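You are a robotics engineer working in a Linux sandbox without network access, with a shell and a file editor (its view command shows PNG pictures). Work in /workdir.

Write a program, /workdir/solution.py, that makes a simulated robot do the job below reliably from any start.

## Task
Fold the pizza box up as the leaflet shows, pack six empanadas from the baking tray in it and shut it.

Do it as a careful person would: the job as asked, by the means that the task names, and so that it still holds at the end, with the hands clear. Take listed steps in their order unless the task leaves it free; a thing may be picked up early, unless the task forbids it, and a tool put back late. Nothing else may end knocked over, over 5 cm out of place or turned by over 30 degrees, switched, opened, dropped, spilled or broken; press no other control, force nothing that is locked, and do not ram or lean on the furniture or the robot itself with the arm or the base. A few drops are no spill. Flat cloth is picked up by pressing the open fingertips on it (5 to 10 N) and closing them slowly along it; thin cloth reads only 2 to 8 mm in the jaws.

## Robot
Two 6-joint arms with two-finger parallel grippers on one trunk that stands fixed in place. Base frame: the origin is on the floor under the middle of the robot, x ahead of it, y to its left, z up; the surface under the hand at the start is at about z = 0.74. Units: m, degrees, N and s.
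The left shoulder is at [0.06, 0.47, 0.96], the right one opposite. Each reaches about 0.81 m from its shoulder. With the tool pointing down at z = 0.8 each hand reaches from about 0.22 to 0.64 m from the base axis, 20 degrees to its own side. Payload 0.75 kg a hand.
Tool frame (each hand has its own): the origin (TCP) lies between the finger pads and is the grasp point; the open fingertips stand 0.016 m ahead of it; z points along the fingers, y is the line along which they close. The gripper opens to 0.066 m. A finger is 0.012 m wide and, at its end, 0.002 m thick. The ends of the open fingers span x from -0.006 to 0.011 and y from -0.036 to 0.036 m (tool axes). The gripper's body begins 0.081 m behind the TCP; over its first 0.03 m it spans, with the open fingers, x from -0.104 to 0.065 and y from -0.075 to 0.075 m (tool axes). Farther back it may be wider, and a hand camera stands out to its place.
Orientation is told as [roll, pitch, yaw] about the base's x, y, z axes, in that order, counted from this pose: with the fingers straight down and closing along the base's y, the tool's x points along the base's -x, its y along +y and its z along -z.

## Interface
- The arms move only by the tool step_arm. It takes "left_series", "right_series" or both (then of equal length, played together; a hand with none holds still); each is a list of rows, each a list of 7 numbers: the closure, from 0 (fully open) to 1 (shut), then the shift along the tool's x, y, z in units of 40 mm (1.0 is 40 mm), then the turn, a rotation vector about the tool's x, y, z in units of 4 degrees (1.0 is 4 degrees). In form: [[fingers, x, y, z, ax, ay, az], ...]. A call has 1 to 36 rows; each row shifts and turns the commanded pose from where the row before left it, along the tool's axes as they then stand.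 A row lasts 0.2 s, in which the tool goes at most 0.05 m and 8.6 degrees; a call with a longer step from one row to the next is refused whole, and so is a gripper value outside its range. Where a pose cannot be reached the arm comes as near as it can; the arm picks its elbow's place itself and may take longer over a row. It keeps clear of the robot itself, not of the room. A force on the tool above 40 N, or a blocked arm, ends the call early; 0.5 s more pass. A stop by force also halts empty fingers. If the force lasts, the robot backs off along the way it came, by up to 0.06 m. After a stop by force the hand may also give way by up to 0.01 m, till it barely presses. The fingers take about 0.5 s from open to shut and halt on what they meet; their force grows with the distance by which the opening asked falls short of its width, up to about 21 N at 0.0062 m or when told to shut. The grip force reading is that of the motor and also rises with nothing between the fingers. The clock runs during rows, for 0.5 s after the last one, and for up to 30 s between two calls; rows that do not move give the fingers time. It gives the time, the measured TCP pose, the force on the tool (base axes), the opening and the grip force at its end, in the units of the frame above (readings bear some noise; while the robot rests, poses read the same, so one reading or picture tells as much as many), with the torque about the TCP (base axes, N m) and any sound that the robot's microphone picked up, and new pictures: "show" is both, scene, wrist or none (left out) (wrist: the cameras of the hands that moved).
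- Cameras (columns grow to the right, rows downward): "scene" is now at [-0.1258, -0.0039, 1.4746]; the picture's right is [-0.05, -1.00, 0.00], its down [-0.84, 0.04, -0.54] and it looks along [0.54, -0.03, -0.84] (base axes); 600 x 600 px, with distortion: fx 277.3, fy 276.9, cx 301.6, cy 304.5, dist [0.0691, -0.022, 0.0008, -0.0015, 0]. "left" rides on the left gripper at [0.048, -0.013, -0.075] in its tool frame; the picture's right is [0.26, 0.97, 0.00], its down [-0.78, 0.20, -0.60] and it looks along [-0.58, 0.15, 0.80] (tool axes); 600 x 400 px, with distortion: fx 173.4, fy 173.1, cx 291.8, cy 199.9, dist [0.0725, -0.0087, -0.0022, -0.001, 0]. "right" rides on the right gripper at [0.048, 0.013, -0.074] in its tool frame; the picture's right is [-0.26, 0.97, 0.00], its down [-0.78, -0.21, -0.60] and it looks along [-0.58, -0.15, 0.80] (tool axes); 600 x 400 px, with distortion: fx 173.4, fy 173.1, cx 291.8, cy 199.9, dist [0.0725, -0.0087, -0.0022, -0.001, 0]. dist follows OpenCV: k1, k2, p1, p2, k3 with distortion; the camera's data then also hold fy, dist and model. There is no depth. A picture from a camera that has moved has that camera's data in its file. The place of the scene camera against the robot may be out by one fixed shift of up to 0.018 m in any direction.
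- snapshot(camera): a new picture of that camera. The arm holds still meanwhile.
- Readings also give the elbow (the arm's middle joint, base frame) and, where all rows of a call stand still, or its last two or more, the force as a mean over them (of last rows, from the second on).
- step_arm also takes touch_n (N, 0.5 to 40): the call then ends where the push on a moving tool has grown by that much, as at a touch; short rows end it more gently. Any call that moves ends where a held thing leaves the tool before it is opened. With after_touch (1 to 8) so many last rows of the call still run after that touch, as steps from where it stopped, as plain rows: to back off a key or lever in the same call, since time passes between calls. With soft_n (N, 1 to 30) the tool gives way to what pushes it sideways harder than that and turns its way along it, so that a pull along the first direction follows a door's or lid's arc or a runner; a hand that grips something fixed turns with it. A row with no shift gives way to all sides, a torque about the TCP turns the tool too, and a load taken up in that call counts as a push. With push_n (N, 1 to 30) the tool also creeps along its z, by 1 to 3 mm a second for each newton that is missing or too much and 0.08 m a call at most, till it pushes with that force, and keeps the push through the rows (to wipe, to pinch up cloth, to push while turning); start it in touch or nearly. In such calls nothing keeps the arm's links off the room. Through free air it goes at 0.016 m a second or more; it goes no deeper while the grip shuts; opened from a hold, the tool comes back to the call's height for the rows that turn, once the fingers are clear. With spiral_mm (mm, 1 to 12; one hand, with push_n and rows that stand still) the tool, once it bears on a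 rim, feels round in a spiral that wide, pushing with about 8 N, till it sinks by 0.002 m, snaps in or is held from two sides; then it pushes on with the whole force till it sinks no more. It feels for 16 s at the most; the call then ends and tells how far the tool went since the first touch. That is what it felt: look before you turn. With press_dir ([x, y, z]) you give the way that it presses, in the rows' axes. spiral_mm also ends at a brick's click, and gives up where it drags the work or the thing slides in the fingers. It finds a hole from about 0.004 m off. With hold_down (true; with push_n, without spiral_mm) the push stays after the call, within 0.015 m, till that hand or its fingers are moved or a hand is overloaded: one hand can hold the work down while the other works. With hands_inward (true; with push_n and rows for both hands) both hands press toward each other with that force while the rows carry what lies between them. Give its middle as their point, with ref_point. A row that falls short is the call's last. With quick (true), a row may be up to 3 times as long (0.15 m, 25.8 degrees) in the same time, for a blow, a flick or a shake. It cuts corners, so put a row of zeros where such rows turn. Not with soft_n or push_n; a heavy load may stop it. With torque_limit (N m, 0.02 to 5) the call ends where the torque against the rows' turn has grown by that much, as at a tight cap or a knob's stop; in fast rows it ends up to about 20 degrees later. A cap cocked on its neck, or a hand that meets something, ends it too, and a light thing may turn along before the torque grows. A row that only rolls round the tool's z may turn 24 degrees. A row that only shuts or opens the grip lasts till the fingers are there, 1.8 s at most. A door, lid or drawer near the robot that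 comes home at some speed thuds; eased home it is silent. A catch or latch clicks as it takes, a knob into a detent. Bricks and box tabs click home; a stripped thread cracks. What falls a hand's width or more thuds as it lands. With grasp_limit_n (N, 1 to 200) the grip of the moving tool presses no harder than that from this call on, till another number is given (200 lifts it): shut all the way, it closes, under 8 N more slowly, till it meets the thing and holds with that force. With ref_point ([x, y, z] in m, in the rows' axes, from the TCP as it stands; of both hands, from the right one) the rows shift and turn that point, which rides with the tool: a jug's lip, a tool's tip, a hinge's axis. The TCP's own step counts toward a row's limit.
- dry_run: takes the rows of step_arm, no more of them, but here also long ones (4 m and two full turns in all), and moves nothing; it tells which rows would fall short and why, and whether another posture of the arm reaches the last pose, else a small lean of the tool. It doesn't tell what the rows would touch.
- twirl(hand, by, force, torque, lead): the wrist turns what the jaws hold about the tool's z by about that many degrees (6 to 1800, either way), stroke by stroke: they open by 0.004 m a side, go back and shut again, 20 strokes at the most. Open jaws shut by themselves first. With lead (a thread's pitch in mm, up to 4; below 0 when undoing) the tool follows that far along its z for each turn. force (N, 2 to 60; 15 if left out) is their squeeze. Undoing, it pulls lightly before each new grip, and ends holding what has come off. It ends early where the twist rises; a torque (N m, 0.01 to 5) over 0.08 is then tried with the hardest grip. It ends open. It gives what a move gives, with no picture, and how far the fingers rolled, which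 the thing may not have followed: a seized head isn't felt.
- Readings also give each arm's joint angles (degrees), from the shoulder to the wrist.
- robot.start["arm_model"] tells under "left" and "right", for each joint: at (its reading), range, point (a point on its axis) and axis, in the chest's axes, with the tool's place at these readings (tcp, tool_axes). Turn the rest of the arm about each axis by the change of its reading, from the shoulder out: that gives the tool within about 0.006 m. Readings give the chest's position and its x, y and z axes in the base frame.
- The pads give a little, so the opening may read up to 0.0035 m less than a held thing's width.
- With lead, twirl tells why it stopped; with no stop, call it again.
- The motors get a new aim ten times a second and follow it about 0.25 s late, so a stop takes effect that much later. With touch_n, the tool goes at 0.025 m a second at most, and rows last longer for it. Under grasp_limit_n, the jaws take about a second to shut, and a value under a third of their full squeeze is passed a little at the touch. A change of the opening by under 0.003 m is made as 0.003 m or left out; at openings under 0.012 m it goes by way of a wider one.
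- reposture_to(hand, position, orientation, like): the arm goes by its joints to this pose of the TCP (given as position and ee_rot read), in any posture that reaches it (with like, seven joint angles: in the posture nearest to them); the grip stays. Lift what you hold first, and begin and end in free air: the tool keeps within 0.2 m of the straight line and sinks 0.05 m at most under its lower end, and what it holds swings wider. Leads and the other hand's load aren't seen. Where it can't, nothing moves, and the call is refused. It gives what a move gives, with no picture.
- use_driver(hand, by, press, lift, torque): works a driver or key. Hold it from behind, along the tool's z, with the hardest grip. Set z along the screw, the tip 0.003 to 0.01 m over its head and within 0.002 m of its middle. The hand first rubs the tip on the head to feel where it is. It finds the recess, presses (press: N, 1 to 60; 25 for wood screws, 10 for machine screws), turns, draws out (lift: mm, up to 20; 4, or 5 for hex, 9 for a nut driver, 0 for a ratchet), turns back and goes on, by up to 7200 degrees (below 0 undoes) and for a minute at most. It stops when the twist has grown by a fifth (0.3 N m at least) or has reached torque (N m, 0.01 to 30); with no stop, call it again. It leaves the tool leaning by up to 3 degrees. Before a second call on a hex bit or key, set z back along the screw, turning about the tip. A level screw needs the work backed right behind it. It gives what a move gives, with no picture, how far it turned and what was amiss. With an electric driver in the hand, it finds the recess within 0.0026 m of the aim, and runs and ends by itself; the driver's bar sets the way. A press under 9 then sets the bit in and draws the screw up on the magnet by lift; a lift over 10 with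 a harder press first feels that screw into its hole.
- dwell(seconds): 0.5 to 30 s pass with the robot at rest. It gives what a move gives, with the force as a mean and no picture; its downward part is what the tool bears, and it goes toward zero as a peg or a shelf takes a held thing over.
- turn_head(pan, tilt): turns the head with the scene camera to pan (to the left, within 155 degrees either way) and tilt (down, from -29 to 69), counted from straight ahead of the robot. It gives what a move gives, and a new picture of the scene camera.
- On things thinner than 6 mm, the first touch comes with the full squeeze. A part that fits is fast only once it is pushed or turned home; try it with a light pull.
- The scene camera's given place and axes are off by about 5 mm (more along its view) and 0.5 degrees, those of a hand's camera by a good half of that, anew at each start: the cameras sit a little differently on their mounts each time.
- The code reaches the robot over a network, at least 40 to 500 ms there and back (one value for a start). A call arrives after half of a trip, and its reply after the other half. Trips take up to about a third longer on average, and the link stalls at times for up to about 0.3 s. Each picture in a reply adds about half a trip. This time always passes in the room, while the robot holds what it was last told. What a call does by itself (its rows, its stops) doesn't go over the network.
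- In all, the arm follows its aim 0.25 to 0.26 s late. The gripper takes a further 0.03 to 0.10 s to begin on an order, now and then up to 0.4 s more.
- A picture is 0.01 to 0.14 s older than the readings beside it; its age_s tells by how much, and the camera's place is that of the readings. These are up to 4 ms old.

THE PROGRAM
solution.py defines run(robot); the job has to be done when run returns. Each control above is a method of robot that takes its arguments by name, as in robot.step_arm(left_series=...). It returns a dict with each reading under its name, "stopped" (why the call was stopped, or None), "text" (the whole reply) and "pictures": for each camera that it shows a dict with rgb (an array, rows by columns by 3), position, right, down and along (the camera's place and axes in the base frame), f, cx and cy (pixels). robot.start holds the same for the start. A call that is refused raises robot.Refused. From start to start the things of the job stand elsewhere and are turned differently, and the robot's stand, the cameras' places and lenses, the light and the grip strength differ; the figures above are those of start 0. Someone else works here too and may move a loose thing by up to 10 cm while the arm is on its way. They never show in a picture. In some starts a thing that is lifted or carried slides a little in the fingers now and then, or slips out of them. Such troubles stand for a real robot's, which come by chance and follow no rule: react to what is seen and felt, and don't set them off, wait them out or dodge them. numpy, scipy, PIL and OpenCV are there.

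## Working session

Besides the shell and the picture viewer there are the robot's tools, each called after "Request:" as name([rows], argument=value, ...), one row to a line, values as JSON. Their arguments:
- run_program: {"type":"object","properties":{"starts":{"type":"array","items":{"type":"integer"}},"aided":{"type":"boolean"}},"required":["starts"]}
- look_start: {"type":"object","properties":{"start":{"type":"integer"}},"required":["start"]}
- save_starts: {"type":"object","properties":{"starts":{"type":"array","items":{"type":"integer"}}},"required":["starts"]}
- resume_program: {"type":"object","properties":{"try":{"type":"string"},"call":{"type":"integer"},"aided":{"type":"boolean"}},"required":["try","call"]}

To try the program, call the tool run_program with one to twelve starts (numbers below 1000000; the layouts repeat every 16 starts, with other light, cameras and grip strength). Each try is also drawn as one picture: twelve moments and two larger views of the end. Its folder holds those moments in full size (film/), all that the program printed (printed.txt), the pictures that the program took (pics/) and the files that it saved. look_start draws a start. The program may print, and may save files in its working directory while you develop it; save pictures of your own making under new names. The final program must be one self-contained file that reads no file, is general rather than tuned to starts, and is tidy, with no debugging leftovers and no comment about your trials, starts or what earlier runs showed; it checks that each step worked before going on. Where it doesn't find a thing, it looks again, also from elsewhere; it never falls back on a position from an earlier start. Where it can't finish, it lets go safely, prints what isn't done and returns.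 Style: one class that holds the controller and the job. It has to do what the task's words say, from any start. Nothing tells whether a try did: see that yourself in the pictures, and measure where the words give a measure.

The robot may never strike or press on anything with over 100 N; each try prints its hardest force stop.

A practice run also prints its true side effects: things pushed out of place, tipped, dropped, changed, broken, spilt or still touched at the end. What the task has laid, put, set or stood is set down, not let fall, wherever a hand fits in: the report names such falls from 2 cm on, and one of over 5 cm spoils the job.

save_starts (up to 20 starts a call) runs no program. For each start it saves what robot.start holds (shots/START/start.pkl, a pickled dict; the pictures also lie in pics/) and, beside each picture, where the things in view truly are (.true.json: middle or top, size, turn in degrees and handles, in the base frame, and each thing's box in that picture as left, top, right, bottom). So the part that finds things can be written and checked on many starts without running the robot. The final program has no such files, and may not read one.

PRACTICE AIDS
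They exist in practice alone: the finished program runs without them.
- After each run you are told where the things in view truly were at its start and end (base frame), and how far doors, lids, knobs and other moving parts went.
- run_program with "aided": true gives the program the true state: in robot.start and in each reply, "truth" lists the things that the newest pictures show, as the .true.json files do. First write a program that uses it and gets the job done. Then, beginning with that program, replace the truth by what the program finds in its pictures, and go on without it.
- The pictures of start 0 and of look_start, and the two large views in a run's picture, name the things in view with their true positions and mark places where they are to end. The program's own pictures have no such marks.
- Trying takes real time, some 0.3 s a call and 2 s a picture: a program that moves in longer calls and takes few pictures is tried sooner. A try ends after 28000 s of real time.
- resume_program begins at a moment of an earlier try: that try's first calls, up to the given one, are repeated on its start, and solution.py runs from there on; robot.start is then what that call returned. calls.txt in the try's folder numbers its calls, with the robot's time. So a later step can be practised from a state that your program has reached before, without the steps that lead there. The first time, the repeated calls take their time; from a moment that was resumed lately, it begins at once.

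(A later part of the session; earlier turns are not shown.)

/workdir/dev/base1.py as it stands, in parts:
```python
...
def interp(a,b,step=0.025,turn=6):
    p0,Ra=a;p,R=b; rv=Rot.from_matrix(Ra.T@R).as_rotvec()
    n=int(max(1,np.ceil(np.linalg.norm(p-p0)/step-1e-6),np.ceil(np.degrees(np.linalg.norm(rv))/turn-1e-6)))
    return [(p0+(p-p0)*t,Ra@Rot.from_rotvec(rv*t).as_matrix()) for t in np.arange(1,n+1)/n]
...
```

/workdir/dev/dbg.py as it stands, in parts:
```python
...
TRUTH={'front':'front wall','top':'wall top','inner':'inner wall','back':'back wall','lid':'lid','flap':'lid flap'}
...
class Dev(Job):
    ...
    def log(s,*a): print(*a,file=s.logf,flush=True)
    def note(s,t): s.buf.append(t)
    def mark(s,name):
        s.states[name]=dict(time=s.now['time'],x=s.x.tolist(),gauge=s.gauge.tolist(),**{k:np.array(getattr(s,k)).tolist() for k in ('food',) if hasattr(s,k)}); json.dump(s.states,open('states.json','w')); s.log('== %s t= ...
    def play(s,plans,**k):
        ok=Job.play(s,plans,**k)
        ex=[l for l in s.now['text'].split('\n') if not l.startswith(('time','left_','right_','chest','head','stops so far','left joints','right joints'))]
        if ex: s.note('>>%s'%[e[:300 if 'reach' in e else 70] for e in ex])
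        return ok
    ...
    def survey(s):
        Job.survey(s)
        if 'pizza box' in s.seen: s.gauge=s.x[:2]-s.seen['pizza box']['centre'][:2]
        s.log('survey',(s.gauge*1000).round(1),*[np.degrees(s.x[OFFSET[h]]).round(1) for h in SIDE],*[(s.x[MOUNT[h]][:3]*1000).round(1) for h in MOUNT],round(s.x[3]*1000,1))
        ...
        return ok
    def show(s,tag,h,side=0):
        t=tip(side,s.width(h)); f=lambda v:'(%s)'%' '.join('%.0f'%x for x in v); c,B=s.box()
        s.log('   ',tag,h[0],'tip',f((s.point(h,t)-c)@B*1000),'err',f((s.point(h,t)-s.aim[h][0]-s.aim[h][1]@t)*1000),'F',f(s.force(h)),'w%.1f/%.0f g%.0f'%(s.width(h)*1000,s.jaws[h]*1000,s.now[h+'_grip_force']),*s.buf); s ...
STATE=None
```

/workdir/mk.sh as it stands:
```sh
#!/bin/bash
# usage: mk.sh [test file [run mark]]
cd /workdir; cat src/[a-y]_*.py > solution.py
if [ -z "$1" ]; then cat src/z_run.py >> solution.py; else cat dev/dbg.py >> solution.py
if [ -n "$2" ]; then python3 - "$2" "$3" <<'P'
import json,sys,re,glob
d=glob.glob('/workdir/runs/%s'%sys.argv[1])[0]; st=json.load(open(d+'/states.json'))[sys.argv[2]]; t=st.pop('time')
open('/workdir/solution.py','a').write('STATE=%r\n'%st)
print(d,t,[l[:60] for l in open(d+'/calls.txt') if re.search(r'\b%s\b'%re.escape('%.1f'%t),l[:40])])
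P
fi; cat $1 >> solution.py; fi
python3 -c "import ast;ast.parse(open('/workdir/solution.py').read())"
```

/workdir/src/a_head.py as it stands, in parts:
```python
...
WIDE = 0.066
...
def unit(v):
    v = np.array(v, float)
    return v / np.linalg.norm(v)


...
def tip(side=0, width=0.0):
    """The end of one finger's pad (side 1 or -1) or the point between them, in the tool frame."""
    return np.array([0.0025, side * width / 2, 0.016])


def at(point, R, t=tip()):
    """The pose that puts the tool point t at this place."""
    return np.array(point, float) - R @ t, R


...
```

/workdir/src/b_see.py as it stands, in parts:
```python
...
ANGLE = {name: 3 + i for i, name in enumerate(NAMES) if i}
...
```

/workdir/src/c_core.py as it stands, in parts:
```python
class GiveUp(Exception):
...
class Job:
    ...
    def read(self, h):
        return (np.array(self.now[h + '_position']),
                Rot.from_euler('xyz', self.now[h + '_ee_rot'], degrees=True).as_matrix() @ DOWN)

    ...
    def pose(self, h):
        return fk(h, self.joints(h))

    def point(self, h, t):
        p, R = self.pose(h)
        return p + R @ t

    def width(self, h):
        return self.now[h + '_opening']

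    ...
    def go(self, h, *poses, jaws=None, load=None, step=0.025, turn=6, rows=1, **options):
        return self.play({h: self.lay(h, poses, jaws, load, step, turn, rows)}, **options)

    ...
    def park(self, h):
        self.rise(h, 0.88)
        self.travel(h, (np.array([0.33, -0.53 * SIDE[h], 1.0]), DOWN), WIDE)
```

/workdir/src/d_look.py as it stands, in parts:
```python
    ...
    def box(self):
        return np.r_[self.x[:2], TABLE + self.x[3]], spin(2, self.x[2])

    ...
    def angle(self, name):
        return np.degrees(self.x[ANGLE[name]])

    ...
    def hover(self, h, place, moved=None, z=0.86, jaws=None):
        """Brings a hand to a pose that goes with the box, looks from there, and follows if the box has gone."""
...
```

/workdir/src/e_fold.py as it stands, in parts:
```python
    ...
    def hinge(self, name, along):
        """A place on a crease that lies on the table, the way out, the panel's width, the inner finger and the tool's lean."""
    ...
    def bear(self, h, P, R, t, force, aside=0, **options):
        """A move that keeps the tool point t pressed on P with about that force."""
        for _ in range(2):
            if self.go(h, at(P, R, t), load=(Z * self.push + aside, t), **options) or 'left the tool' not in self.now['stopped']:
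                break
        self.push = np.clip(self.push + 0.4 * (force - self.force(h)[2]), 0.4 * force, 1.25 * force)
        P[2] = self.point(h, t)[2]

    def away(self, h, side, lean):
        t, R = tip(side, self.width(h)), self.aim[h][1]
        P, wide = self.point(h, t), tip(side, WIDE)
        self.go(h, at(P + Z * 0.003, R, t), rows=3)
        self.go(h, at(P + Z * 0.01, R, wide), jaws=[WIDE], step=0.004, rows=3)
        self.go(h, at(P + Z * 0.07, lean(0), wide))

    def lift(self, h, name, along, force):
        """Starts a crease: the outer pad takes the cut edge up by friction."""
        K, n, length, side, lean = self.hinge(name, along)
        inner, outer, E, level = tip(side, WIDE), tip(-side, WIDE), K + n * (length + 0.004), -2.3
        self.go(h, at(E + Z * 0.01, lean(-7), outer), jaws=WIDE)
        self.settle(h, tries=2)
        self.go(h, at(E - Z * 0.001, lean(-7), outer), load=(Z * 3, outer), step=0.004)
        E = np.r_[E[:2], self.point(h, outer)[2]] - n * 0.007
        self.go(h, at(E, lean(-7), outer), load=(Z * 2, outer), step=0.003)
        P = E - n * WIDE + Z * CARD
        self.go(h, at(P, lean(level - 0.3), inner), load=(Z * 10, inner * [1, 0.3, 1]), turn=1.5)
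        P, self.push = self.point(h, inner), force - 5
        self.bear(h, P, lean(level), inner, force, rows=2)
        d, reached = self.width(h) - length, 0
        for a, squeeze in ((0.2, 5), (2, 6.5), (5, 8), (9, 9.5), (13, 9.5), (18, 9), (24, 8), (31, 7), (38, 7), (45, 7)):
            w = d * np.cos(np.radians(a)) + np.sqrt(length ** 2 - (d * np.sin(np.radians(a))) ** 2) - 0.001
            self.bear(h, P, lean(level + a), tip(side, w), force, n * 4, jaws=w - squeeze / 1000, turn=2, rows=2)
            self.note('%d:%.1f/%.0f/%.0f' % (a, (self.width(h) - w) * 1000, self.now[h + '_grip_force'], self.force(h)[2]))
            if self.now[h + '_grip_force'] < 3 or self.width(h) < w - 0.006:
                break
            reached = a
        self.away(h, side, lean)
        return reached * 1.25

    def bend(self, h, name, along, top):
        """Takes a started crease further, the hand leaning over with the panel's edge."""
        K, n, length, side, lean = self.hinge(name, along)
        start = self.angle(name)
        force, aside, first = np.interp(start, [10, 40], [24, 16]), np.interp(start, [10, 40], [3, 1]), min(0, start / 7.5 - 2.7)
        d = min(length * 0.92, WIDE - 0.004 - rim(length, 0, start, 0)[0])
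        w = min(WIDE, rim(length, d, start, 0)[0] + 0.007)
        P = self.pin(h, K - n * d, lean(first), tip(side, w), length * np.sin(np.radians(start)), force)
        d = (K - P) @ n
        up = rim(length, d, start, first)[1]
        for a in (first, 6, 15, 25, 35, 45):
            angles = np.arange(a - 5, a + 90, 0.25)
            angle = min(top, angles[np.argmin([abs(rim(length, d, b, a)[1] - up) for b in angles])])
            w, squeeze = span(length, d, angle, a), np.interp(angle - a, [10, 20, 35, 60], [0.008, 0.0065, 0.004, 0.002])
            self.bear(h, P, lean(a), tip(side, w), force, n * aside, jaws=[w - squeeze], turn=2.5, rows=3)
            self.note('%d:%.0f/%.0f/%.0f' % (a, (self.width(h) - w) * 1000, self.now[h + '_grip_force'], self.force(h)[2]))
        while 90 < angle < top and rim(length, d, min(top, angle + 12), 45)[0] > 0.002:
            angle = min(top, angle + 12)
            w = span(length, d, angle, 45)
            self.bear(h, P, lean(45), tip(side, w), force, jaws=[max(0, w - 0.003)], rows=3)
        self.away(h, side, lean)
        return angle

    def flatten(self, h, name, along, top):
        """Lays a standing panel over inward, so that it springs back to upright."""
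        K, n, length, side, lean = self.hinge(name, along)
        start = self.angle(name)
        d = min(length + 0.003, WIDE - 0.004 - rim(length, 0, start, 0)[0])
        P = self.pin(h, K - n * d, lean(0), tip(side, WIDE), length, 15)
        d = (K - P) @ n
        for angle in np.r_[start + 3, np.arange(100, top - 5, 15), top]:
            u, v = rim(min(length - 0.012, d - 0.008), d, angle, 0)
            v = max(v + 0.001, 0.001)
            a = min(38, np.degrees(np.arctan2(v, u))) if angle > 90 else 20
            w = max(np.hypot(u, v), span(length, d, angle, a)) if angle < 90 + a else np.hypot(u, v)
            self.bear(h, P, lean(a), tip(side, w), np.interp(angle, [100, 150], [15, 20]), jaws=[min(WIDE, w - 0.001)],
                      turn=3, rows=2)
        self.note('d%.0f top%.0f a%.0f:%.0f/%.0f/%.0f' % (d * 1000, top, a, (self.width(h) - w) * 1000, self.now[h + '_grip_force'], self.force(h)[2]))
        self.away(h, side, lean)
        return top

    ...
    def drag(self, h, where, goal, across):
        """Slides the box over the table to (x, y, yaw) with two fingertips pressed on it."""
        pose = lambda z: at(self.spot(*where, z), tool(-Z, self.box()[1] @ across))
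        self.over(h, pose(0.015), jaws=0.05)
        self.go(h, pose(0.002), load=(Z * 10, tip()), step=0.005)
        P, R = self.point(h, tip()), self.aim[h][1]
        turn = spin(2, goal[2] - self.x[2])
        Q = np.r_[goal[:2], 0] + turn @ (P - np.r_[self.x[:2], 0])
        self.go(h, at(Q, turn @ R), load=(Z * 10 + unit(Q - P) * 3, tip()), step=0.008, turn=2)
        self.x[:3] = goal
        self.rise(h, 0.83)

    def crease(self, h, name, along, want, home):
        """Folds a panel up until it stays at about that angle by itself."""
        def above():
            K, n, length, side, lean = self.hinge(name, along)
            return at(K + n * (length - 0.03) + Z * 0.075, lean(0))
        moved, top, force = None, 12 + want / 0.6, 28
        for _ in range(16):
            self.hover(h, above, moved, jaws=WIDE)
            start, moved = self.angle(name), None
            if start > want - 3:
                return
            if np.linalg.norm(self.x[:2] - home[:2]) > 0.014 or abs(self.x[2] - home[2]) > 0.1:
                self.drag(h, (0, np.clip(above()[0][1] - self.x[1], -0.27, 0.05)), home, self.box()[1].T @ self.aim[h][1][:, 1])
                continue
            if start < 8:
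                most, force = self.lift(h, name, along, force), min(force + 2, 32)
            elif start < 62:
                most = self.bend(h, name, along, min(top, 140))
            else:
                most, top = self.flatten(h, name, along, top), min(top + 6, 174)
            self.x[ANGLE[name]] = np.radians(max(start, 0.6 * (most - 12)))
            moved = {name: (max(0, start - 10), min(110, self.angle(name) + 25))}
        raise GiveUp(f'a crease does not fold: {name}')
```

Request:
run_program(starts=[12,5,7], aided=true)

```text
start 12: the program crashed; ended at 366 s after 289 calls; force stops 0; side effects: none; picture: runs/072_start12/film.png
truly, at the start (base frame, m): pizza box middle [0.43, -0.1, 0.741], turned -180.0 degrees; empanada middle [0.446, 0.317, 0.757], turned -175.0 degrees; pizza box inside top [0.43, -0.102, 0.743], turned -180.0 degrees; empanada middle [0.448, 0.241, 0.757], turned 6.0 degrees; empanada middle [0.534, 0.244, 0.757], turned -172.0 degrees; empanada middle [0.363, 0.238, 0.757], turned 175.0 degrees; empanada middle [0.36, 0.314, 0.757], turned -1.0 degrees; empanada middle [0.532, 0.32, 0.757], turned 177.0 degrees; pizza box right front ear middle [0.299, 0.037, 0.741], turned to -0.0 degrees (shut 90.0, open 0.0); pizza box right side middle [0.299, -0.1, 0.741], turned to 0.0 degrees (shut 90.0, open 0.0); pizza box front wall middle [0.43, 0.036, 0.741], turned to -0.0 degrees (shut 90.0, open 0.0); pizza box wall top middle [0.43, 0.064, 0.741], turned to 0.0 degrees (shut 90.0, open 0.0); pizza box inner wall middle [0.43, 0.091, 0.741], turned to 0.0 degrees (shut 90.0, open 0.0); pizza box right back ear middle [0.299, -0.236, 0.741], turned to 0.0 degrees (shut 90.0, open 0.0); baking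 tray middle [0.447, 0.279, 0.746], turned 92.0 degrees; pizza box back wall middle [0.43, -0.237, 0.741], turned to -0.0 degrees (shut 90.0, open 0.0)
truly, at the end (base frame, m): pizza box middle [0.447, -0.116, 0.741], turned 179.0 degrees; empanada middle [0.446, 0.317, 0.757], turned -175.0 degrees; pizza box inside top [0.447, -0.118, 0.743], turned 179.0 degrees; empanada middle [0.448, 0.241, 0.757], turned 6.0 degrees; empanada middle [0.534, 0.244, 0.757], turned -172.0 degrees; empanada middle [0.363, 0.238, 0.757], turned 175.0 degrees; empanada middle [0.36, 0.314, 0.757], turned -1.0 degrees; empanada middle [0.532, 0.32, 0.757], turned 177.0 degrees; pizza box right back ear middle [0.334, -0.25, 0.766], turned to -4.8 degrees (shut 90.0, open 0.0); pizza box right side middle [0.338, -0.115, 0.766], turned to 84.4 degrees (shut 90.0, open 0.0); pizza box back wall middle [0.446, -0.252, 0.741], turned to 0.0 degrees (shut 90.0, open 0.0); pizza box right lid wing middle [0.323, -0.385, 0.742], turned to 0.0 degrees (shut 90.0, open 0.0); pizza box right front ear middle [0.337, 0.023, 0.766], turned to -4.6 degrees (shut 90.0, open 0.0); pizza box lid middle [0.444, -0.383, 0.741], turned to -0.0 degrees (shut 90.0, open 0.0); pizza box front wall middle [0.449, 0.02, 0.742], turned to 0.0 degrees (shut 90.0, open 0.0); pizza box left back ear middle [0.577, -0.253, 0.742], turned to 0.1 degrees (shut 90.0, open 0.0)
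truly, parts that move: pizza box right front ear turns from 90 (shut) to 0 (open) degrees: -0 at the start, -16.6 to -0 on the way, -4.6 at the end; pizza box right side turns from 90 (shut) to 0 (open) degrees: 0 at the start, 0 to 144.3 on the way, 84.4 at the end; pizza box front wall turns from 90 (shut) to 0 (open) degrees: -0 at the start, -0 to 0.2 on the way, 0 at the end; pizza box wall top turns from 90 (shut) to 0 (open) degrees: 0 at the start, 0 to 0 on the way, -0 at the end; pizza box inner wall turns from 90 (shut) to 0 (open) degrees: 0 at the start, 0 to 0 on the way, 0 at the end; pizza box right back ear turns from 90 (shut) to 0 (open) degrees: 0 at the start, -16.9 to 0.1 on the way, -4.8 at the end; pizza box back wall turns from 90 (shut) to 0 (open) degrees: -0 at the start, -0 to 0.3 on the way, 0 at the end; pizza box left front ear turns from 90 (shut) to 0 (open) degrees: -0 at the start, -0 to -0 on the way, -0 at the end
Traceback (most recent call last):
  File "solution.py", line 806, in run
    s.crease(h,('side',-1),-0.07,89,np.array([0.41,-0.11,0])); s.crease(h,('side',1),-0.07,89,np.array([0.40,-0.11,0])); s.park(h); s.mark('sides')
    ~~~~~~~~^^^^^^^^^^^^^^^^^^^^^^^^^^^^^^^^^^^^^^^^^^^^^^^^^
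  File "solution.py", line 753, in crease
    raise GiveUp(f'a crease does not fold: {name}')
<run_path>.GiveUp: a crease does not fold: ('side', -1)

start 5: the program crashed; ended at 371 s after 283 calls; force stops 1, the hardest at 41 N; side effects: none; picture: runs/072_start5/film.png
truly, at the start (base frame, m): pizza box middle [0.43, -0.1, 0.741], turned -180.0 degrees; empanada middle [0.523, 0.365, 0.757], turned -126.0 degrees; pizza box inside top [0.43, -0.102, 0.743], turned -180.0 degrees; empanada middle [0.408, 0.237, 0.757], turned -139.0 degrees; empanada middle [0.466, 0.416, 0.757], turned -137.0 degrees; empanada middle [0.351, 0.287, 0.757], turned 45.0 degrees; empanada middle [0.465, 0.301, 0.757], turned 52.0 degrees; empanada middle [0.409, 0.351, 0.757], turned -129.0 degrees; baking tray middle [0.437, 0.326, 0.746], turned 138.0 degrees; pizza box right front ear middle [0.299, 0.037, 0.741], turned to -0.0 degrees (shut 90.0, open 0.0); pizza box right side middle [0.299, -0.1, 0.741], turned to 0.0 degrees (shut 90.0, open 0.0); pizza box front wall middle [0.43, 0.036, 0.741], turned to -0.0 degrees (shut 90.0, open 0.0); pizza box wall top middle [0.43, 0.064, 0.741], turned to 0.0 degrees (shut 90.0, open 0.0); pizza box inner wall middle [0.43, 0.091, 0.741], turned to 0.0 degrees (shut 90.0, open 0.0); pizza box right back ear middle [0.299, -0.236, 0.741], turned to 0.0 degrees (shut 90.0, open 0.0); pizza box left front ear middle [0.561, 0.037, 0.741], turned to -0.0 degrees (shut 90.0, open 0.0)
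truly, at the end (base frame, m): pizza box middle [0.406, -0.109, 0.742], turned -178.0 degrees; empanada middle [0.523, 0.365, 0.757], turned -126.0 degrees; pizza box inside top [0.406, -0.111, 0.743], turned -178.0 degrees; empanada middle [0.408, 0.237, 0.757], turned -139.0 degrees; empanada middle [0.466, 0.416, 0.757], turned -137.0 degrees; empanada middle [0.351, 0.287, 0.757], turned 45.0 degrees; empanada middle [0.465, 0.301, 0.757], turned 52.0 degrees; empanada middle [0.409, 0.351, 0.757], turned -129.0 degrees; pizza box back wall middle [0.411, -0.245, 0.741], turned to -0.0 degrees (shut 90.0, open 0.0); pizza box right back ear middle [0.298, -0.249, 0.765], turned to -0.3 degrees (shut 90.0, open 0.0); pizza box right side middle [0.293, -0.114, 0.765], turned to 75.8 degrees (shut 90.0, open 0.0); pizza box left back ear middle [0.542, -0.24, 0.742], turned to 0.3 degrees (shut 90.0, open 0.0); pizza box left side middle [0.537, -0.104, 0.742], turned to 0.3 degrees (shut 90.0, open 0.0); pizza box lid middle [0.416, -0.376, 0.741], turned to 0.0 degrees (shut 90.0, open 0.0); pizza box front wall middle [0.4, 0.027, 0.742], turned to 0.0 degrees (shut 90.0, open 0.0); pizza box right front ear middle [0.287, 0.024, 0.765], turned to -0.1 degrees (shut 90.0, open 0.0)
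truly, parts that move: pizza box right front ear turns from 90 (shut) to 0 (open) degrees: -0 at the start, -0.1 to 0.2 on the way, -0.1 at the end; pizza box right side turns from 90 (shut) to 0 (open) degrees: 0 at the start, -0.2 to 134.2 on the way, 75.8 at the end; pizza box front wall turns from 90 (shut) to 0 (open) degrees: -0 at the start, -0 to 0.3 on the way, 0 at the end; pizza box wall top turns from 90 (shut) to 0 (open) degrees: 0 at the start, 0 to 0 on the way, -0 at the end; pizza box inner wall turns from 90 (shut) to 0 (open) degrees: 0 at the start, 0 to 0 on the way, 0 at the end; pizza box right back ear turns from 90 (shut) to 0 (open) degrees: 0 at the start, -0.3 to 0.7 on the way, -0.3 at the end; pizza box left front ear turns from 90 (shut) to 0 (open) degrees: -0 at the start, -0 to -0 on the way, -0 at the end; pizza box lid flap turns from 90 (shut) to 0 (open) degrees: 0 at the start, 0 to 0 on the way, 0 at the end
Traceback (most recent call last):
  File "solution.py", line 806, in run
    s.crease(h,('side',-1),-0.07,89,np.array([0.41,-0.11,0])); s.crease(h,('side',1),-0.07,89,np.array([0.40,-0.11,0])); s.park(h); s.mark('sides')
    ~~~~~~~~^^^^^^^^^^^^^^^^^^^^^^^^^^^^^^^^^^^^^^^^^^^^^^^^^
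  File "solution.py", line 753, in crease
    raise GiveUp(f'a crease does not fold: {name}')
<run_path>.GiveUp: a crease does not fold: ('side', -1)

start 7: the program crashed; ended at 337 s after 260 calls; force stops 0; side effects: none; picture: runs/072_start7/film.png
truly, at the start (base frame, m): pizza box middle [0.38, -0.15, 0.741], turned -180.0 degrees; empanada middle [0.4, 0.216, 0.757], turned -8.0 degrees; pizza box inside top [0.38, -0.152, 0.743], turned -180.0 degrees; empanada middle [0.485, 0.199, 0.757], turned 174.0 degrees; empanada middle [0.5, 0.273, 0.757], turned 163.0 degrees; empanada middle [0.316, 0.233, 0.757], turned 161.0 degrees; empanada middle [0.331, 0.307, 0.757], turned -15.0 degrees; empanada middle [0.416, 0.29, 0.757], turned 171.0 degrees; pizza box front wall middle [0.38, -0.014, 0.741], turned to -0.0 degrees (shut 90.0, open 0.0); pizza box wall top middle [0.38, 0.014, 0.741], turned to 0.0 degrees (shut 90.0, open 0.0); pizza box inner wall middle [0.38, 0.041, 0.741], turned to 0.0 degrees (shut 90.0, open 0.0); pizza box right front ear middle [0.249, -0.013, 0.741], turned to -0.0 degrees (shut 90.0, open 0.0); baking tray middle [0.408, 0.253, 0.746], turned 78.0 degrees; pizza box right side middle [0.249, -0.15, 0.741], turned to 0.0 degrees (shut 90.0, open 0.0); pizza box left front ear middle [0.511, -0.013, 0.741], turned to -0.0 degrees (shut 90.0, open 0.0); pizza box left side middle [0.511, -0.15, 0.741], turned to 0.0 degrees (shut 90.0, open 0.0)
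truly, at the end (base frame, m): pizza box middle [0.4, -0.118, 0.741], turned -180.0 degrees; empanada middle [0.4, 0.216, 0.757], turned -8.0 degrees; pizza box inside top [0.4, -0.12, 0.743], turned -180.0 degrees; empanada middle [0.485, 0.199, 0.757], turned 174.0 degrees; empanada middle [0.5, 0.273, 0.757], turned 163.0 degrees; empanada middle [0.316, 0.233, 0.757], turned 161.0 degrees; empanada middle [0.331, 0.307, 0.757], turned -15.0 degrees; empanada middle [0.416, 0.29, 0.757], turned 171.0 degrees; pizza box back wall middle [0.401, -0.255, 0.741], turned to 0.0 degrees (shut 90.0, open 0.0); pizza box left side middle [0.531, -0.117, 0.742], turned to 0.0 degrees (shut 90.0, open 0.0); pizza box left back ear middle [0.532, -0.253, 0.742], turned to 0.0 degrees (shut 90.0, open 0.0); pizza box right side middle [0.269, -0.119, 0.742], turned to 0.0 degrees (shut 90.0, open 0.0); pizza box right back ear middle [0.27, -0.255, 0.742], turned to 0.0 degrees (shut 90.0, open 0.0); pizza box front wall middle [0.399, 0.018, 0.742], turned to 0.0 degrees (shut 90.0, open 0.0); pizza box wall top middle [0.399, 0.046, 0.742], turned to -0.0 degrees (shut 90.0, open 0.0); pizza box lid middle [0.402, -0.386, 0.741], turned to -0.0 degrees (shut 90.0, open 0.0)
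truly, parts that move: pizza box front wall turns from 90 (shut) to 0 (open) degrees: -0 at the start, -0 to -0 on the way, 0 at the end; pizza box wall top turns from 90 (shut) to 0 (open) degrees: 0 at the start, 0 to 0 on the way, -0 at the end; pizza box inner wall turns from 90 (shut) to 0 (open) degrees: 0 at the start, 0 to 0 on the way, -0 at the end; pizza box right front ear turns from 90 (shut) to 0 (open) degrees: -0 at the start, -0 to -0 on the way, 0 at the end; pizza box right side turns from 90 (shut) to 0 (open) degrees: 0 at the start, 0 to 0 on the way, 0 at the end; pizza box left front ear turns from 90 (shut) to 0 (open) degrees: -0 at the start, -0 to -0 on the way, 0 at the end; pizza box left side turns from 90 (shut) to 0 (open) degrees: 0 at the start, 0 to 0 on the way, 0 at the end; pizza box back wall turns from 90 (shut) to 0 (open) degrees: -0 at the start, -0 to -0 on the way, 0 at the end
Traceback (most recent call last):
  File "solution.py", line 806, in run
    s.crease(h,('side',-1),-0.07,89,np.array([0.41,-0.11,0])); s.crease(h,('side',1),-0.07,89,np.array([0.40,-0.11,0])); s.park(h); s.mark('sides')
    ~~~~~~~~^^^^^^^^^^^^^^^^^^^^^^^^^^^^^^^^^^^^^^^^^^^^^^^^^
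  File "solution.py", line 753, in crease
    raise GiveUp(f'a crease does not fold: {name}')
<run_path>.GiveUp: a crease does not fold: ('side', -1)
```

```bash
cd /workdir; for s in 12 5 7; do echo "# $s"; cat runs/072_start$s/log.txt; done
```

```text
# 12
survey [-1.5  6.9] [ 2.9 -0.6  0.9 -4.7  2.6 -2.6] [-0.1 -0.1 -0.3  3.  -0.2  1.9] [ 3.9  0.7 -3.7] [-1.1 -1.7 -0.5] [ -5.8   2.3 -11.1] 1.4
== survey t=89.1
L0 t95 r0.71 (429 -94 0.6) e(0 -1 1) 
L1 t107 r0.78 (420 -102 0.8) e(0 -1 1) 
    0:0.5/14/28 2:0.3/24/30 5:0.3/23/26 9:-2.4/16/28 13:-2.6/15/27 18:-9.8/0/24
L2 t125 r0.72 (420 -102 0.8) e(0 -2 1) s-=5[4]
    0:-4.8/0/33
L3 t137 r0.79 (422 -100 0.5) e(1 -1 0) s-=5[5]
L4 t148 r0.76 (413 -107 0.7) e(-0 -1 1) 
    0:-0.2/12/35 2:-0.4/12/34 5:-0.5/23/33 9:-0.9/21/31 13:-3.5/14/28 18:-3.7/13/32 24:-4.1/10/32 31:-4.3/7/32 38:-4.4/3/28 >>['stopped in row 3 (right hand): the held thing left the tool; the comma']
L5 t171 r0.68 (417 -106 0.6) e(0 -1 1) s-=24[24]
    0:-2/10/22 6:-2/7/21 15:-3/3/20 25:-3/1/17 35:-4/0/18 >>['stopped in row 4 (right hand): the held thing left the tool; the comma'] 45:-4/0/8
L6 t192 r0.63 (431 -106 0.7) e(2 -1 1) s-=39[38]
L7 t204 r0.58 (415 -111 1.0) e(1 -2 1) 
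    0:-3/2/16 6:-4/0/14 15:-3/0/15 25:-2/0/14 35:-3/0/15 45:-4/0/14
L8 t228 r0.57 (427 -111 1.0) e(-5 -4 1) s-=77[72]
L9 t240 r0.62 (414 -114 0.7) e(-5 -4 1) s-=76[72]
    d46 top160 a38:-0/5/17 >>['stopped in row 3 (right hand): the held thing left the tool; the comma']
L10 t262 r0.67 (444 -106 1.2) e(-1 -2 1) s-=72[76]
L11 t264 r0.63 (445 -106 1.2) e(-1 -1 1) s-=75[76]
L12 t276 r0.65 (412 -112 1.6) e(-1 -2 1) 
    d49 top166 a38:2/8/18
L13 t298 r0.68 (436 -110 1.4) e(-2 -2 0) s-=78[81]
L14 t310 r0.62 (416 -114 0.9) e(-0 -2 1) 
    d46 top172 a32:3/9/20
L15 t332 r0.66 (442 -110 0.5) e(-1 -2 0) s-=79[83]
L16 t345 r0.62 (413 -112 0.6) e(-0 -2 1) 
d49 top174 a22:2/8/24
# 5
survey [ 7.4 -0.8] [ 0.9 -0.2 -0.3 -2.6 -0.9  0.3] [ 0.2 -0.1  0.2 -0.7 -2.3 -3.3] [ 2.3 -0.1 -7.4] [-7.1  2.3  4.3] [ 11.8   4.  -14.7] 0.9
== survey t=91.5
L0 t97 r0.77 (438 -102 -0.1) e(1 -1 -0) 
L1 t110 r0.74 (429 -105 0.0) e(1 -2 0) 
L2 t122 r0.72 (422 -107 0.1) e(1 -1 0) 
    0:-2.5/7/32 2:-2.8/13/28 5:-2.7/12/28 9:-7.6/6/27
L3 t140 r0.75 (424 -105 -0.1) e(1 -1 -0) s-=0[-0]
L4 t152 r0.78 (416 -111 0.2) e(1 -1 0) 
    0:0.2/16/33 >>['stopped in row 2 (right hand): the force on the tool passed its limit '] 2:-8.7/4/2
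L5 t167 r0.71 (425 -110 0.2) e(0 -0 0) s-=1[1]
L6 t179 r0.76 (415 -112 0.6) e(1 -1 -0) 
    0:-0.3/16/35 2:-0.3/16/31 5:-4.3/13/32 9:-4.4/15/31 13:-4.4/15/29 18:-4.5/12/30 24:-4.5/10/29 31:-4.4/6/31 38:-5.9/4/31 >>['stopped in row 4 (right hand): the held thing left the tool; the comma'] 45:-9.7/0/16
L7 t206 r0.72 (429 -110 0.3) e(2 1 0) s-=19[21]
L8 t218 r0.72 (416 -113 0.7) e(1 -0 -0) 
    0:-2/17/23 6:-3/10/19 15:-3/4/19 25:-4/1/17 35:-4/0/18 >>['stopped in row 4 (right hand): the held thing left the tool; the comma'] 45:-6/0/11
L9 t241 r0.65 (427 -113 0.5) e(0 -1 1) s-=38[35]
L10 t253 r0.67 (417 -113 0.9) e(1 -1 -0) 
    0:-4/3/17 6:-3/0/15 15:-2/0/16 25:-3/0/15 35:-1/0/15 45:-2/0/14
L11 t280 r0.53* (432 -110 0.9) e(-1 -2 -0) s-=72[70]
L12 t293 r0.61 (415 -114 1.0) e(-0 -2 0) 
    d43 top160 a38:-2/0/20
L13 t316 r0.55 (454 -106 1.3) e(5 -0 0) s-=66[71]
L14 t320 r0.68 (450 -107 1.3) e(0 -1 0) s-=71[71]
L15 t333 r0.53 (413 -112 1.2) e(0 -2 0) 
    d43 top166 a38:-0/4/20 >>['stopped in row 3 (right hand): the held thing left the tool; the comma']
L16 t358 r0.57 (449 -108 1.3) e(0 -1 0) s-=74[76]
L17 t361 r0.62 (448 -108 1.4) e(-0 -1 0) s-=76[76]

# 7
survey [3.  1.4] [ 1.1 -0.1  0.5 -2.1 -0.9  6.6] [-0.3  0.1 -0.3  1.3 -0.7  0.1] [ 0.2 -1.8 -2.4] [0.7 1.  0.1] [-4.1  3.2 -7. ] -0.2
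== survey t=95.0
L0 t99 r0.80 (383 -148 0.1) e(0 1 0) 
L1 t112 r0.71 (383 -147 0.2) e(0 2 0) 
L2 t116 r0.79 (383 -148 0.1) e(0 1 0) 
L3 t130 r0.72 (383 -147 0.2) e(0 2 0) 
L4 t134 r0.79 (383 -147 0.1) e(0 1 0) 
L5 t148 r0.72 (383 -147 0.2) e(0 1 0) 
L6 t152 r0.78 (383 -148 0.1) e(0 1 0) 
L7 t165 r0.76 (384 -146 0.2) e(0 2 0) 
L8 t170 r0.81 (384 -147 0.1) e(0 1 0) 
L9 t183 r0.75 (385 -146 0.2) e(1 2 0) 
L10 t187 r0.80 (385 -146 0.1) e(1 1 0) 
L11 t201 r0.79 (385 -145 0.2) e(-0 2 0) 
L12 t205 r0.83 (385 -146 0.2) e(-0 2 0) 
L13 t218 r0.79 (385 -145 0.2) e(-0 2 0) 
L14 t222 r0.82 (385 -145 0.2) e(0 1 0) 
L15 t236 r0.76 (389 -138 0.3) e(0 2 0) 
L16 t238 r0.76 (389 -138 0.3) e(0 1 0) 
L17 t251 r0.71 (392 -133 0.4) e(0 1 0) 
L18 t264 r0.75 (394 -131 0.4) e(0 1 0) 
L19 t276 r0.74 (395 -131 0.5) e(1 1 0) 
L20 t289 r0.69 (396 -129 0.4) e(0 2 0) 
L21 t302 r0.68 (396 -129 0.4) e(0 2 0) 
L22 t315 r0.66 (397 -129 0.4) e(1 1 0) 
L23 t328 r0.73 (400 -122 0.5) e(0 1 1) 
```

```bash
cd /workdir; python3 - <<'E'
s=open('src/e_fold.py').read()
a=s.index("        d, reached = self.width(h) - length, 0"); b=s.index("        self.away(h, side, lean)\n        return reached")
s=s[:a]+'''        for _ in range(3):
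            w = self.width(h) - 0.002
            self.bear(h, P, lean(level), tip(side, w), force, n * 6, jaws=w - 0.004, rows=2)
            if self.width(h) > w - 0.002:
                break
        d, reached = max(self.width(h) - length, 0.004), 0
        self.note('d%.0f' % (d * 1000))
        for a, squeeze in ((2, 6), (5, 7), (9, 8), (13, 8), (18, 8), (24, 8), (31, 7), (38, 7), (45, 7)):
            w = d * np.cos(np.radians(a)) + np.sqrt(length ** 2 - (d * np.sin(np.radians(a))) ** 2)
            P -= n * 0.001
            self.bear(h, P, lean(level + a), tip(side, w), force, n * 9, jaws=w - squeeze / 1000, turn=2, rows=2)
            self.trail(h, a, w, P, n, side)
            if self.width(h) < w - squeeze / 1000 + 0.001:
                break
            reached = a
        self.probe(h, name)
'''+s[b:]
s=s.replace("""            self.note('%d:%.0f/%.0f/%.0f' % (a, (self.width(h) - w) * 1000, self.now[h + '_grip_force'], self.force(h)[2]))
""","")
s=s.replace("""rows=3)
        self.away(h, side, lean)
        return angle""","""rows=3)
        self.trail(h, angle, w, P, n, side)
        self.probe(h, name)
        self.away(h, side, lean)
        return angle""")
a=s.index("        self.note('d%.0f top"); b=s.index("        self.away(h, side, lean)\n        return top")
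s=s[:a]+"            self.trail(h, angle, w, P, n, side)\n        self.probe(h, name)\n"+s[b:]
s=s.replace("np.interp(angle, [100, 150], [15, 20])","22").replace("tip(side, WIDE), length, 15)","tip(side, WIDE), length, 22)")
s=s.replace("np.interp(start, [10, 40], [24, 16])","np.interp(start, [10, 40], [24, 20])")
s=s.replace("""        self.go(h, pose(0.002), load=(Z * 10, tip()), step=0.005)
""","""        self.go(h, pose(0.01), pose(0.002), load=(Z * 18, tip()), step=0.003)
        self.show('drag', h)
""").replace("load=(Z * 10 + unit(Q - P) * 3, tip()), step=0.008, turn=2)\n","load=(Z * 18 + unit(Q - P) * 6, tip()), step=0.008, turn=2)\n        self.show('dragged', h)\n")
a=s.index("    def crease(")
s=s[:a]+'''    def crease(self, h, name, along, want, home, slack):
        """Folds a panel up until it stays at about that angle by itself; the box may stray from home by slack."""
        def above():
            K, n, length, side, lean = self.hinge(name, along)
            return at(K + n * (length - 0.03) + Z * 0.075, lean(0))
        moved, top, force = None, 12 + want / 0.6, 26
        for _ in range(16):
            self.hover(h, above, moved, jaws=WIDE)
            start, moved, off = self.angle(name), None, self.x[:3] - home
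            if start > want - 3:
                return
            if (off < np.minimum(slack, -0.012)).any() or (off > np.maximum(slack, 0.012)).any():
                self.drag(h, (0, np.clip(above()[0][1] - self.x[1], -0.27, 0.05)), home, self.box()[1].T @ self.aim[h][1][:, 1])
                continue
            if start < 8:
                most, force = self.lift(h, name, along, force), min(force + 2, 30)
            elif start < 74:
                most = self.bend(h, name, along, min(top, 149))
            else:
                most, top = self.flatten(h, name, along, top), min(top + 6, 174)
            self.x[ANGLE[name]] = np.radians(max(start, 0.6 * (most - 12)))
            moved = {name: (max(0, start - 10), min(110, self.angle(name) + 25))}
        raise GiveUp(f'a crease does not fold: {name}')
'''
s=s.replace("if (off < np.minimum(slack, -0.012)).any() or (off > np.maximum(slack, 0.012)).any():","if (abs(off - np.array(slack) / 2) > np.abs(slack) / 2 + [0.012, 0.015, 0.1]).any():")
open('src/e_fold.py','w').write(s)
s=open('dev/dbg.py').read()
s=s.replace("    def show(","""    def trail(s,h,a,w,P,n,side):
        s.note('%d:%.0f/%.0f/%.0f,%.0f/%.0f'%(a,(s.width(h)-w)*1000,s.now[h+'_grip_force'],s.force(h)[2],s.force(h)@n,(s.point(h,tip(side,s.width(h)))-P)@n*1000))
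    def probe(s,h,name):
        r=s.robot.snapshot(camera=h); T={x['name']:x for x in r.get('truth',[])}; t=T.get('pizza box '+TRUTH[name]); b=T.get('pizza box')
        s.note('[%s %s]'%(t and t['now'],b and ((b['centre'][:2]+s.gauge-s.x[:2])*1000).round()))
    def show(""").replace("if ex: s.note('>>%s'%[e[:300 if 'reach' in e else 70] for e in ex])","if ex: s.note('>>%s'%[e[:300] if 'reach' in e else 'slip' if 'left the tool' in e else 'FORCE' if 'passed its' in e else e[:70] for e in ex])")
open('dev/dbg.py','w').write(s)
E
cat > dev/t.py <<'E'
def run(robot):
    s=Dev(robot,STATE); h='right'
    try:
        if not STATE: s.survey(); s.mark('survey')
        s.crease(h,('side',-1),-0.07,89,np.array([0.412,-0.11,0]),(0.05,-0.03,0)); s.crease(h,('side',1),-0.07,89,np.array([0.40,-0.11,0]),(-0.05,-0.03,0)); s.park(h); s.mark('sides')
    except GiveUp as e: s.log('GIVEUP',e)
    finally: s.log(*s.buf)
E
./mk.sh dev/t.py
```

```text
(no output)
```

Request:
run_program(starts=[12,5,7], aided=true)

```text
start 12: the program ran to its end; ended at 388 s after 308 calls; force stops 4, the hardest at 40 N; side effects: none; picture: runs/073_start12/film.png
truly, at the start (base frame, m): pizza box middle [0.43, -0.1, 0.741], turned -180.0 degrees; empanada middle [0.446, 0.317, 0.757], turned -175.0 degrees; pizza box inside top [0.43, -0.102, 0.743], turned -180.0 degrees; empanada middle [0.448, 0.241, 0.757], turned 6.0 degrees; empanada middle [0.534, 0.244, 0.757], turned -172.0 degrees; empanada middle [0.363, 0.238, 0.757], turned 175.0 degrees; empanada middle [0.36, 0.314, 0.757], turned -1.0 degrees; empanada middle [0.532, 0.32, 0.757], turned 177.0 degrees; pizza box right front ear middle [0.299, 0.037, 0.741], turned to -0.0 degrees (shut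 90.0, open 0.0); pizza box right side middle [0.299, -0.1, 0.741], turned to 0.0 degrees (shut 90.0, open 0.0); pizza box front wall middle [0.43, 0.036, 0.741], turned to -0.0 degrees (shut 90.0, open 0.0); pizza box wall top middle [0.43, 0.064, 0.741], turned to 0.0 degrees (shut 90.0, open 0.0); pizza box inner wall middle [0.43, 0.091, 0.741], turned to 0.0 degrees (shut 90.0, open 0.0); pizza box right back ear middle [0.299, -0.236, 0.741], turned to 0.0 degrees (shut 90.0, open 0.0); baking tray middle [0.447, 0.279, 0.746], turned 92.0 degrees; pizza box back wall middle [0.43, -0.237, 0.741], turned to -0.0 degrees (shut 90.0, open 0.0)
truly, at the end (base frame, m): pizza box middle [0.472, -0.117, 0.741], turned 178.0 degrees; empanada middle [0.446, 0.317, 0.757], turned -175.0 degrees; pizza box inside top [0.472, -0.118, 0.743], turned 178.0 degrees; empanada middle [0.448, 0.241, 0.757], turned 6.0 degrees; empanada middle [0.534, 0.244, 0.757], turned -172.0 degrees; empanada middle [0.363, 0.238, 0.757], turned 175.0 degrees; empanada middle [0.36, 0.314, 0.757], turned -1.0 degrees; empanada middle [0.532, 0.32, 0.757], turned 177.0 degrees; pizza box right back ear middle [0.349, -0.245, 0.766], turned to -23.8 degrees (shut 90.0, open 0.0); pizza box right side middle [0.366, -0.112, 0.766], turned to 90.7 degrees (shut 90.0, open 0.0); pizza box back wall middle [0.466, -0.253, 0.741], turned to -0.0 degrees (shut 90.0, open 0.0); pizza box right front ear middle [0.359, 0.023, 0.766], turned to -23.5 degrees (shut 90.0, open 0.0); pizza box right lid wing middle [0.339, -0.382, 0.742], turned to 0.1 degrees (shut 90.0, open 0.0); pizza box lid middle [0.461, -0.384, 0.741], turned to 0.0 degrees (shut 90.0, open 0.0); pizza box front wall middle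 [0.477, 0.019, 0.742], turned to 0.0 degrees (shut 90.0, open 0.0); pizza box left back ear middle [0.597, -0.258, 0.742], turned to 0.1 degrees (shut 90.0, open 0.0)
truly, parts that move: pizza box right front ear turns from 90 (shut) to 0 (open) degrees: -0 at the start, -48.8 to 0.1 on the way, -23.5 at the end; pizza box right side turns from 90 (shut) to 0 (open) degrees: 0 at the start, 0 to 154.2 on the way, 90.7 at the end; pizza box front wall turns from 90 (shut) to 0 (open) degrees: -0 at the start, -0 to 0.2 on the way, 0 at the end; pizza box wall top turns from 90 (shut) to 0 (open) degrees: 0 at the start, 0 to 0 on the way, -0 at the end; pizza box inner wall turns from 90 (shut) to 0 (open) degrees: 0 at the start, 0 to 0 on the way, 0 at the end; pizza box right back ear turns from 90 (shut) to 0 (open) degrees: 0 at the start, -49.2 to 0.1 on the way, -23.8 at the end; pizza box back wall turns from 90 (shut) to 0 (open) degrees: -0 at the start, -0.1 to 0.2 on the way, -0 at the end; pizza box left front ear turns from 90 (shut) to 0 (open) degrees: -0 at the start, -0 to -0 on the way, -0 at the end

start 5: the program ran to its end; ended at 687 s after 526 calls; force stops 1, the hardest at 40 N; side effects: none; picture: runs/073_start5/film.png
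truly, at the start (base frame, m): pizza box middle [0.43, -0.1, 0.741], turned -180.0 degrees; empanada middle [0.523, 0.365, 0.757], turned -126.0 degrees; pizza box inside top [0.43, -0.102, 0.743], turned -180.0 degrees; empanada middle [0.408, 0.237, 0.757], turned -139.0 degrees; empanada middle [0.466, 0.416, 0.757], turned -137.0 degrees; empanada middle [0.351, 0.287, 0.757], turned 45.0 degrees; empanada middle [0.465, 0.301, 0.757], turned 52.0 degrees; empanada middle [0.409, 0.351, 0.757], turned -129.0 degrees; baking tray middle [0.437, 0.326, 0.746], turned 138.0 degrees; pizza box right front ear middle [0.299, 0.037, 0.741], turned to -0.0 degrees (shut 90.0, open 0.0); pizza box right side middle [0.299, -0.1, 0.741], turned to 0.0 degrees (shut 90.0, open 0.0); pizza box front wall middle [0.43, 0.036, 0.741], turned to -0.0 degrees (shut 90.0, open 0.0); pizza box wall top middle [0.43, 0.064, 0.741], turned to 0.0 degrees (shut 90.0, open 0.0); pizza box inner wall middle [0.43, 0.091, 0.741], turned to 0.0 degrees (shut 90.0, open 0.0); pizza box right back ear middle [0.299, -0.236, 0.741], turned to 0.0 degrees (shut 90.0, open 0.0); pizza box left front ear middle [0.561, 0.037, 0.741], turned to -0.0 degrees (shut 90.0, open 0.0)
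truly, at the end (base frame, m): pizza box middle [0.331, -0.104, 0.742], turned -178.0 degrees; empanada middle [0.523, 0.365, 0.757], turned -126.0 degrees; pizza box inside top [0.331, -0.106, 0.743], turned -178.0 degrees; empanada middle [0.408, 0.237, 0.757], turned -139.0 degrees; empanada middle [0.466, 0.416, 0.757], turned -137.0 degrees; empanada middle [0.351, 0.287, 0.757], turned 45.0 degrees; empanada middle [0.465, 0.301, 0.757], turned 52.0 degrees; empanada middle [0.409, 0.351, 0.757], turned -129.0 degrees; pizza box lid flap middle [0.345, -0.498, 0.742], turned to 0.0 degrees (shut 90.0, open 0.0); pizza box lid middle [0.34, -0.371, 0.741], turned to 0.0 degrees (shut 90.0, open 0.0); pizza box right lid wing middle [0.219, -0.379, 0.742], turned to 0.1 degrees (shut 90.0, open 0.0); pizza box left lid wing middle [0.462, -0.37, 0.742], turned to 0.2 degrees (shut 90.0, open 0.0); baking tray middle [0.437, 0.326, 0.746], turned 138.0 degrees; pizza box right back ear middle [0.218, -0.242, 0.766], turned to -22.5 degrees (shut 90.0, open 0.0); pizza box back wall middle [0.336, -0.24, 0.742], turned to -0.0 degrees (shut 90.0, open 0.0); pizza box left back ear middle [0.45, -0.235, 0.766], turned to -16.4 degrees (shut 90.0, open 0.0)
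truly, parts that move: pizza box right front ear turns from 90 (shut) to 0 (open) degrees: -0 at the start, -46.1 to 0.2 on the way, -22.2 at the end; pizza box right side turns from 90 (shut) to 0 (open) degrees: 0 at the start, 0 to 153.6 on the way, 89.7 at the end; pizza box front wall turns from 90 (shut) to 0 (open) degrees: -0 at the start, -0 to 0.8 on the way, 0.3 at the end; pizza box wall top turns from 90 (shut) to 0 (open) degrees: 0 at the start, -0.1 to 0 on the way, -0.1 at the end; pizza box inner wall turns from 90 (shut) to 0 (open) degrees: 0 at the start, 0 to 0 on the way, 0 at the end; pizza box right back ear turns from 90 (shut) to 0 (open) degrees: 0 at the start, -46.5 to 0.3 on the way, -22.5 at the end; pizza box left front ear turns from 90 (shut) to 0 (open) degrees: -0 at the start, -35.2 to 0.3 on the way, -16.1 at the end; pizza box lid flap turns from 90 (shut) to 0 (open) degrees: 0 at the start, 0 to 0 on the way, 0 at the end

start 7: the program ran to its end; ended at 630 s after 452 calls; force stops 0; side effects: none; picture: runs/073_start7/film.png
truly, at the start (base frame, m): pizza box middle [0.38, -0.15, 0.741], turned -180.0 degrees; empanada middle [0.4, 0.216, 0.757], turned -8.0 degrees; pizza box inside top [0.38, -0.152, 0.743], turned -180.0 degrees; empanada middle [0.485, 0.199, 0.757], turned 174.0 degrees; empanada middle [0.5, 0.273, 0.757], turned 163.0 degrees; empanada middle [0.316, 0.233, 0.757], turned 161.0 degrees; empanada middle [0.331, 0.307, 0.757], turned -15.0 degrees; empanada middle [0.416, 0.29, 0.757], turned 171.0 degrees; pizza box front wall middle [0.38, -0.014, 0.741], turned to -0.0 degrees (shut 90.0, open 0.0); pizza box wall top middle [0.38, 0.014, 0.741], turned to 0.0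 degrees (shut 90.0, open 0.0); pizza box inner wall middle [0.38, 0.041, 0.741], turned to 0.0 degrees (shut 90.0, open 0.0); pizza box right front ear middle [0.249, -0.013, 0.741], turned to -0.0 degrees (shut 90.0, open 0.0); baking tray middle [0.408, 0.253, 0.746], turned 78.0 degrees; pizza box right side middle [0.249, -0.15, 0.741], turned to 0.0 degrees (shut 90.0, open 0.0); pizza box left front ear middle [0.511, -0.013, 0.741], turned to -0.0 degrees (shut 90.0, open 0.0); pizza box left side middle [0.511, -0.15, 0.741], turned to 0.0 degrees (shut 90.0, open 0.0)
truly, at the end (base frame, m): pizza box middle [0.343, -0.109, 0.741], turned -178.0 degrees; empanada middle [0.4, 0.216, 0.757], turned -8.0 degrees; pizza box inside top [0.343, -0.11, 0.743], turned -178.0 degrees; empanada middle [0.485, 0.199, 0.757], turned 174.0 degrees; empanada middle [0.5, 0.273, 0.757], turned 163.0 degrees; empanada middle [0.316, 0.233, 0.757], turned 161.0 degrees; empanada middle [0.331, 0.307, 0.757], turned -15.0 degrees; empanada middle [0.416, 0.29, 0.757], turned 171.0 degrees; pizza box lid flap middle [0.354, -0.502, 0.742], turned to 0.1 degrees (shut 90.0, open 0.0); pizza box lid middle [0.35, -0.376, 0.741], turned to 0.0 degrees (shut 90.0, open 0.0); pizza box right lid wing middle [0.229, -0.383, 0.742], turned to 0.2 degrees (shut 90.0, open 0.0); pizza box left lid wing middle [0.472, -0.376, 0.742], turned to 0.2 degrees (shut 90.0, open 0.0); pizza box right back ear middle [0.226, -0.243, 0.766], turned to -32.5 degrees (shut 90.0, open 0.0); pizza box back wall middle [0.347, -0.245, 0.741], turned to -0.0 degrees (shut 90.0, open 0.0); baking tray middle [0.408, 0.253, 0.746], turned 78.0 degrees; pizza box left back ear middle [0.463, -0.239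, 0.766], turned to -22.8 degrees (shut 90.0, open 0.0)
truly, parts that move: pizza box front wall turns from 90 (shut) to 0 (open) degrees: -0 at the start, -0 to 0.5 on the way, 0.2 at the end; pizza box wall top turns from 90 (shut) to 0 (open) degrees: 0 at the start, -0.1 to 0 on the way, -0 at the end; pizza box inner wall turns from 90 (shut) to 0 (open) degrees: 0 at the start, 0 to 0 on the way, 0 at the end; pizza box right front ear turns from 90 (shut) to 0 (open) degrees: -0 at the start, -64.4 to -0 on the way, -32.3 at the end; pizza box right side turns from 90 (shut) to 0 (open) degrees: 0 at the start, 0 to 159.1 on the way, 91.8 at the end; pizza box left front ear turns from 90 (shut) to 0 (open) degrees: -0 at the start, -45.6 to 0.3 on the way, -22.4 at the end; pizza box left side turns from 90 (shut) to 0 (open) degrees: 0 at the start, 0 to 153.5 on the way, 91 at the end; pizza box back wall turns from 90 (shut) to 0 (open) degrees: -0 at the start, -0.5 to 0.5 on the way, -0 at the end
```

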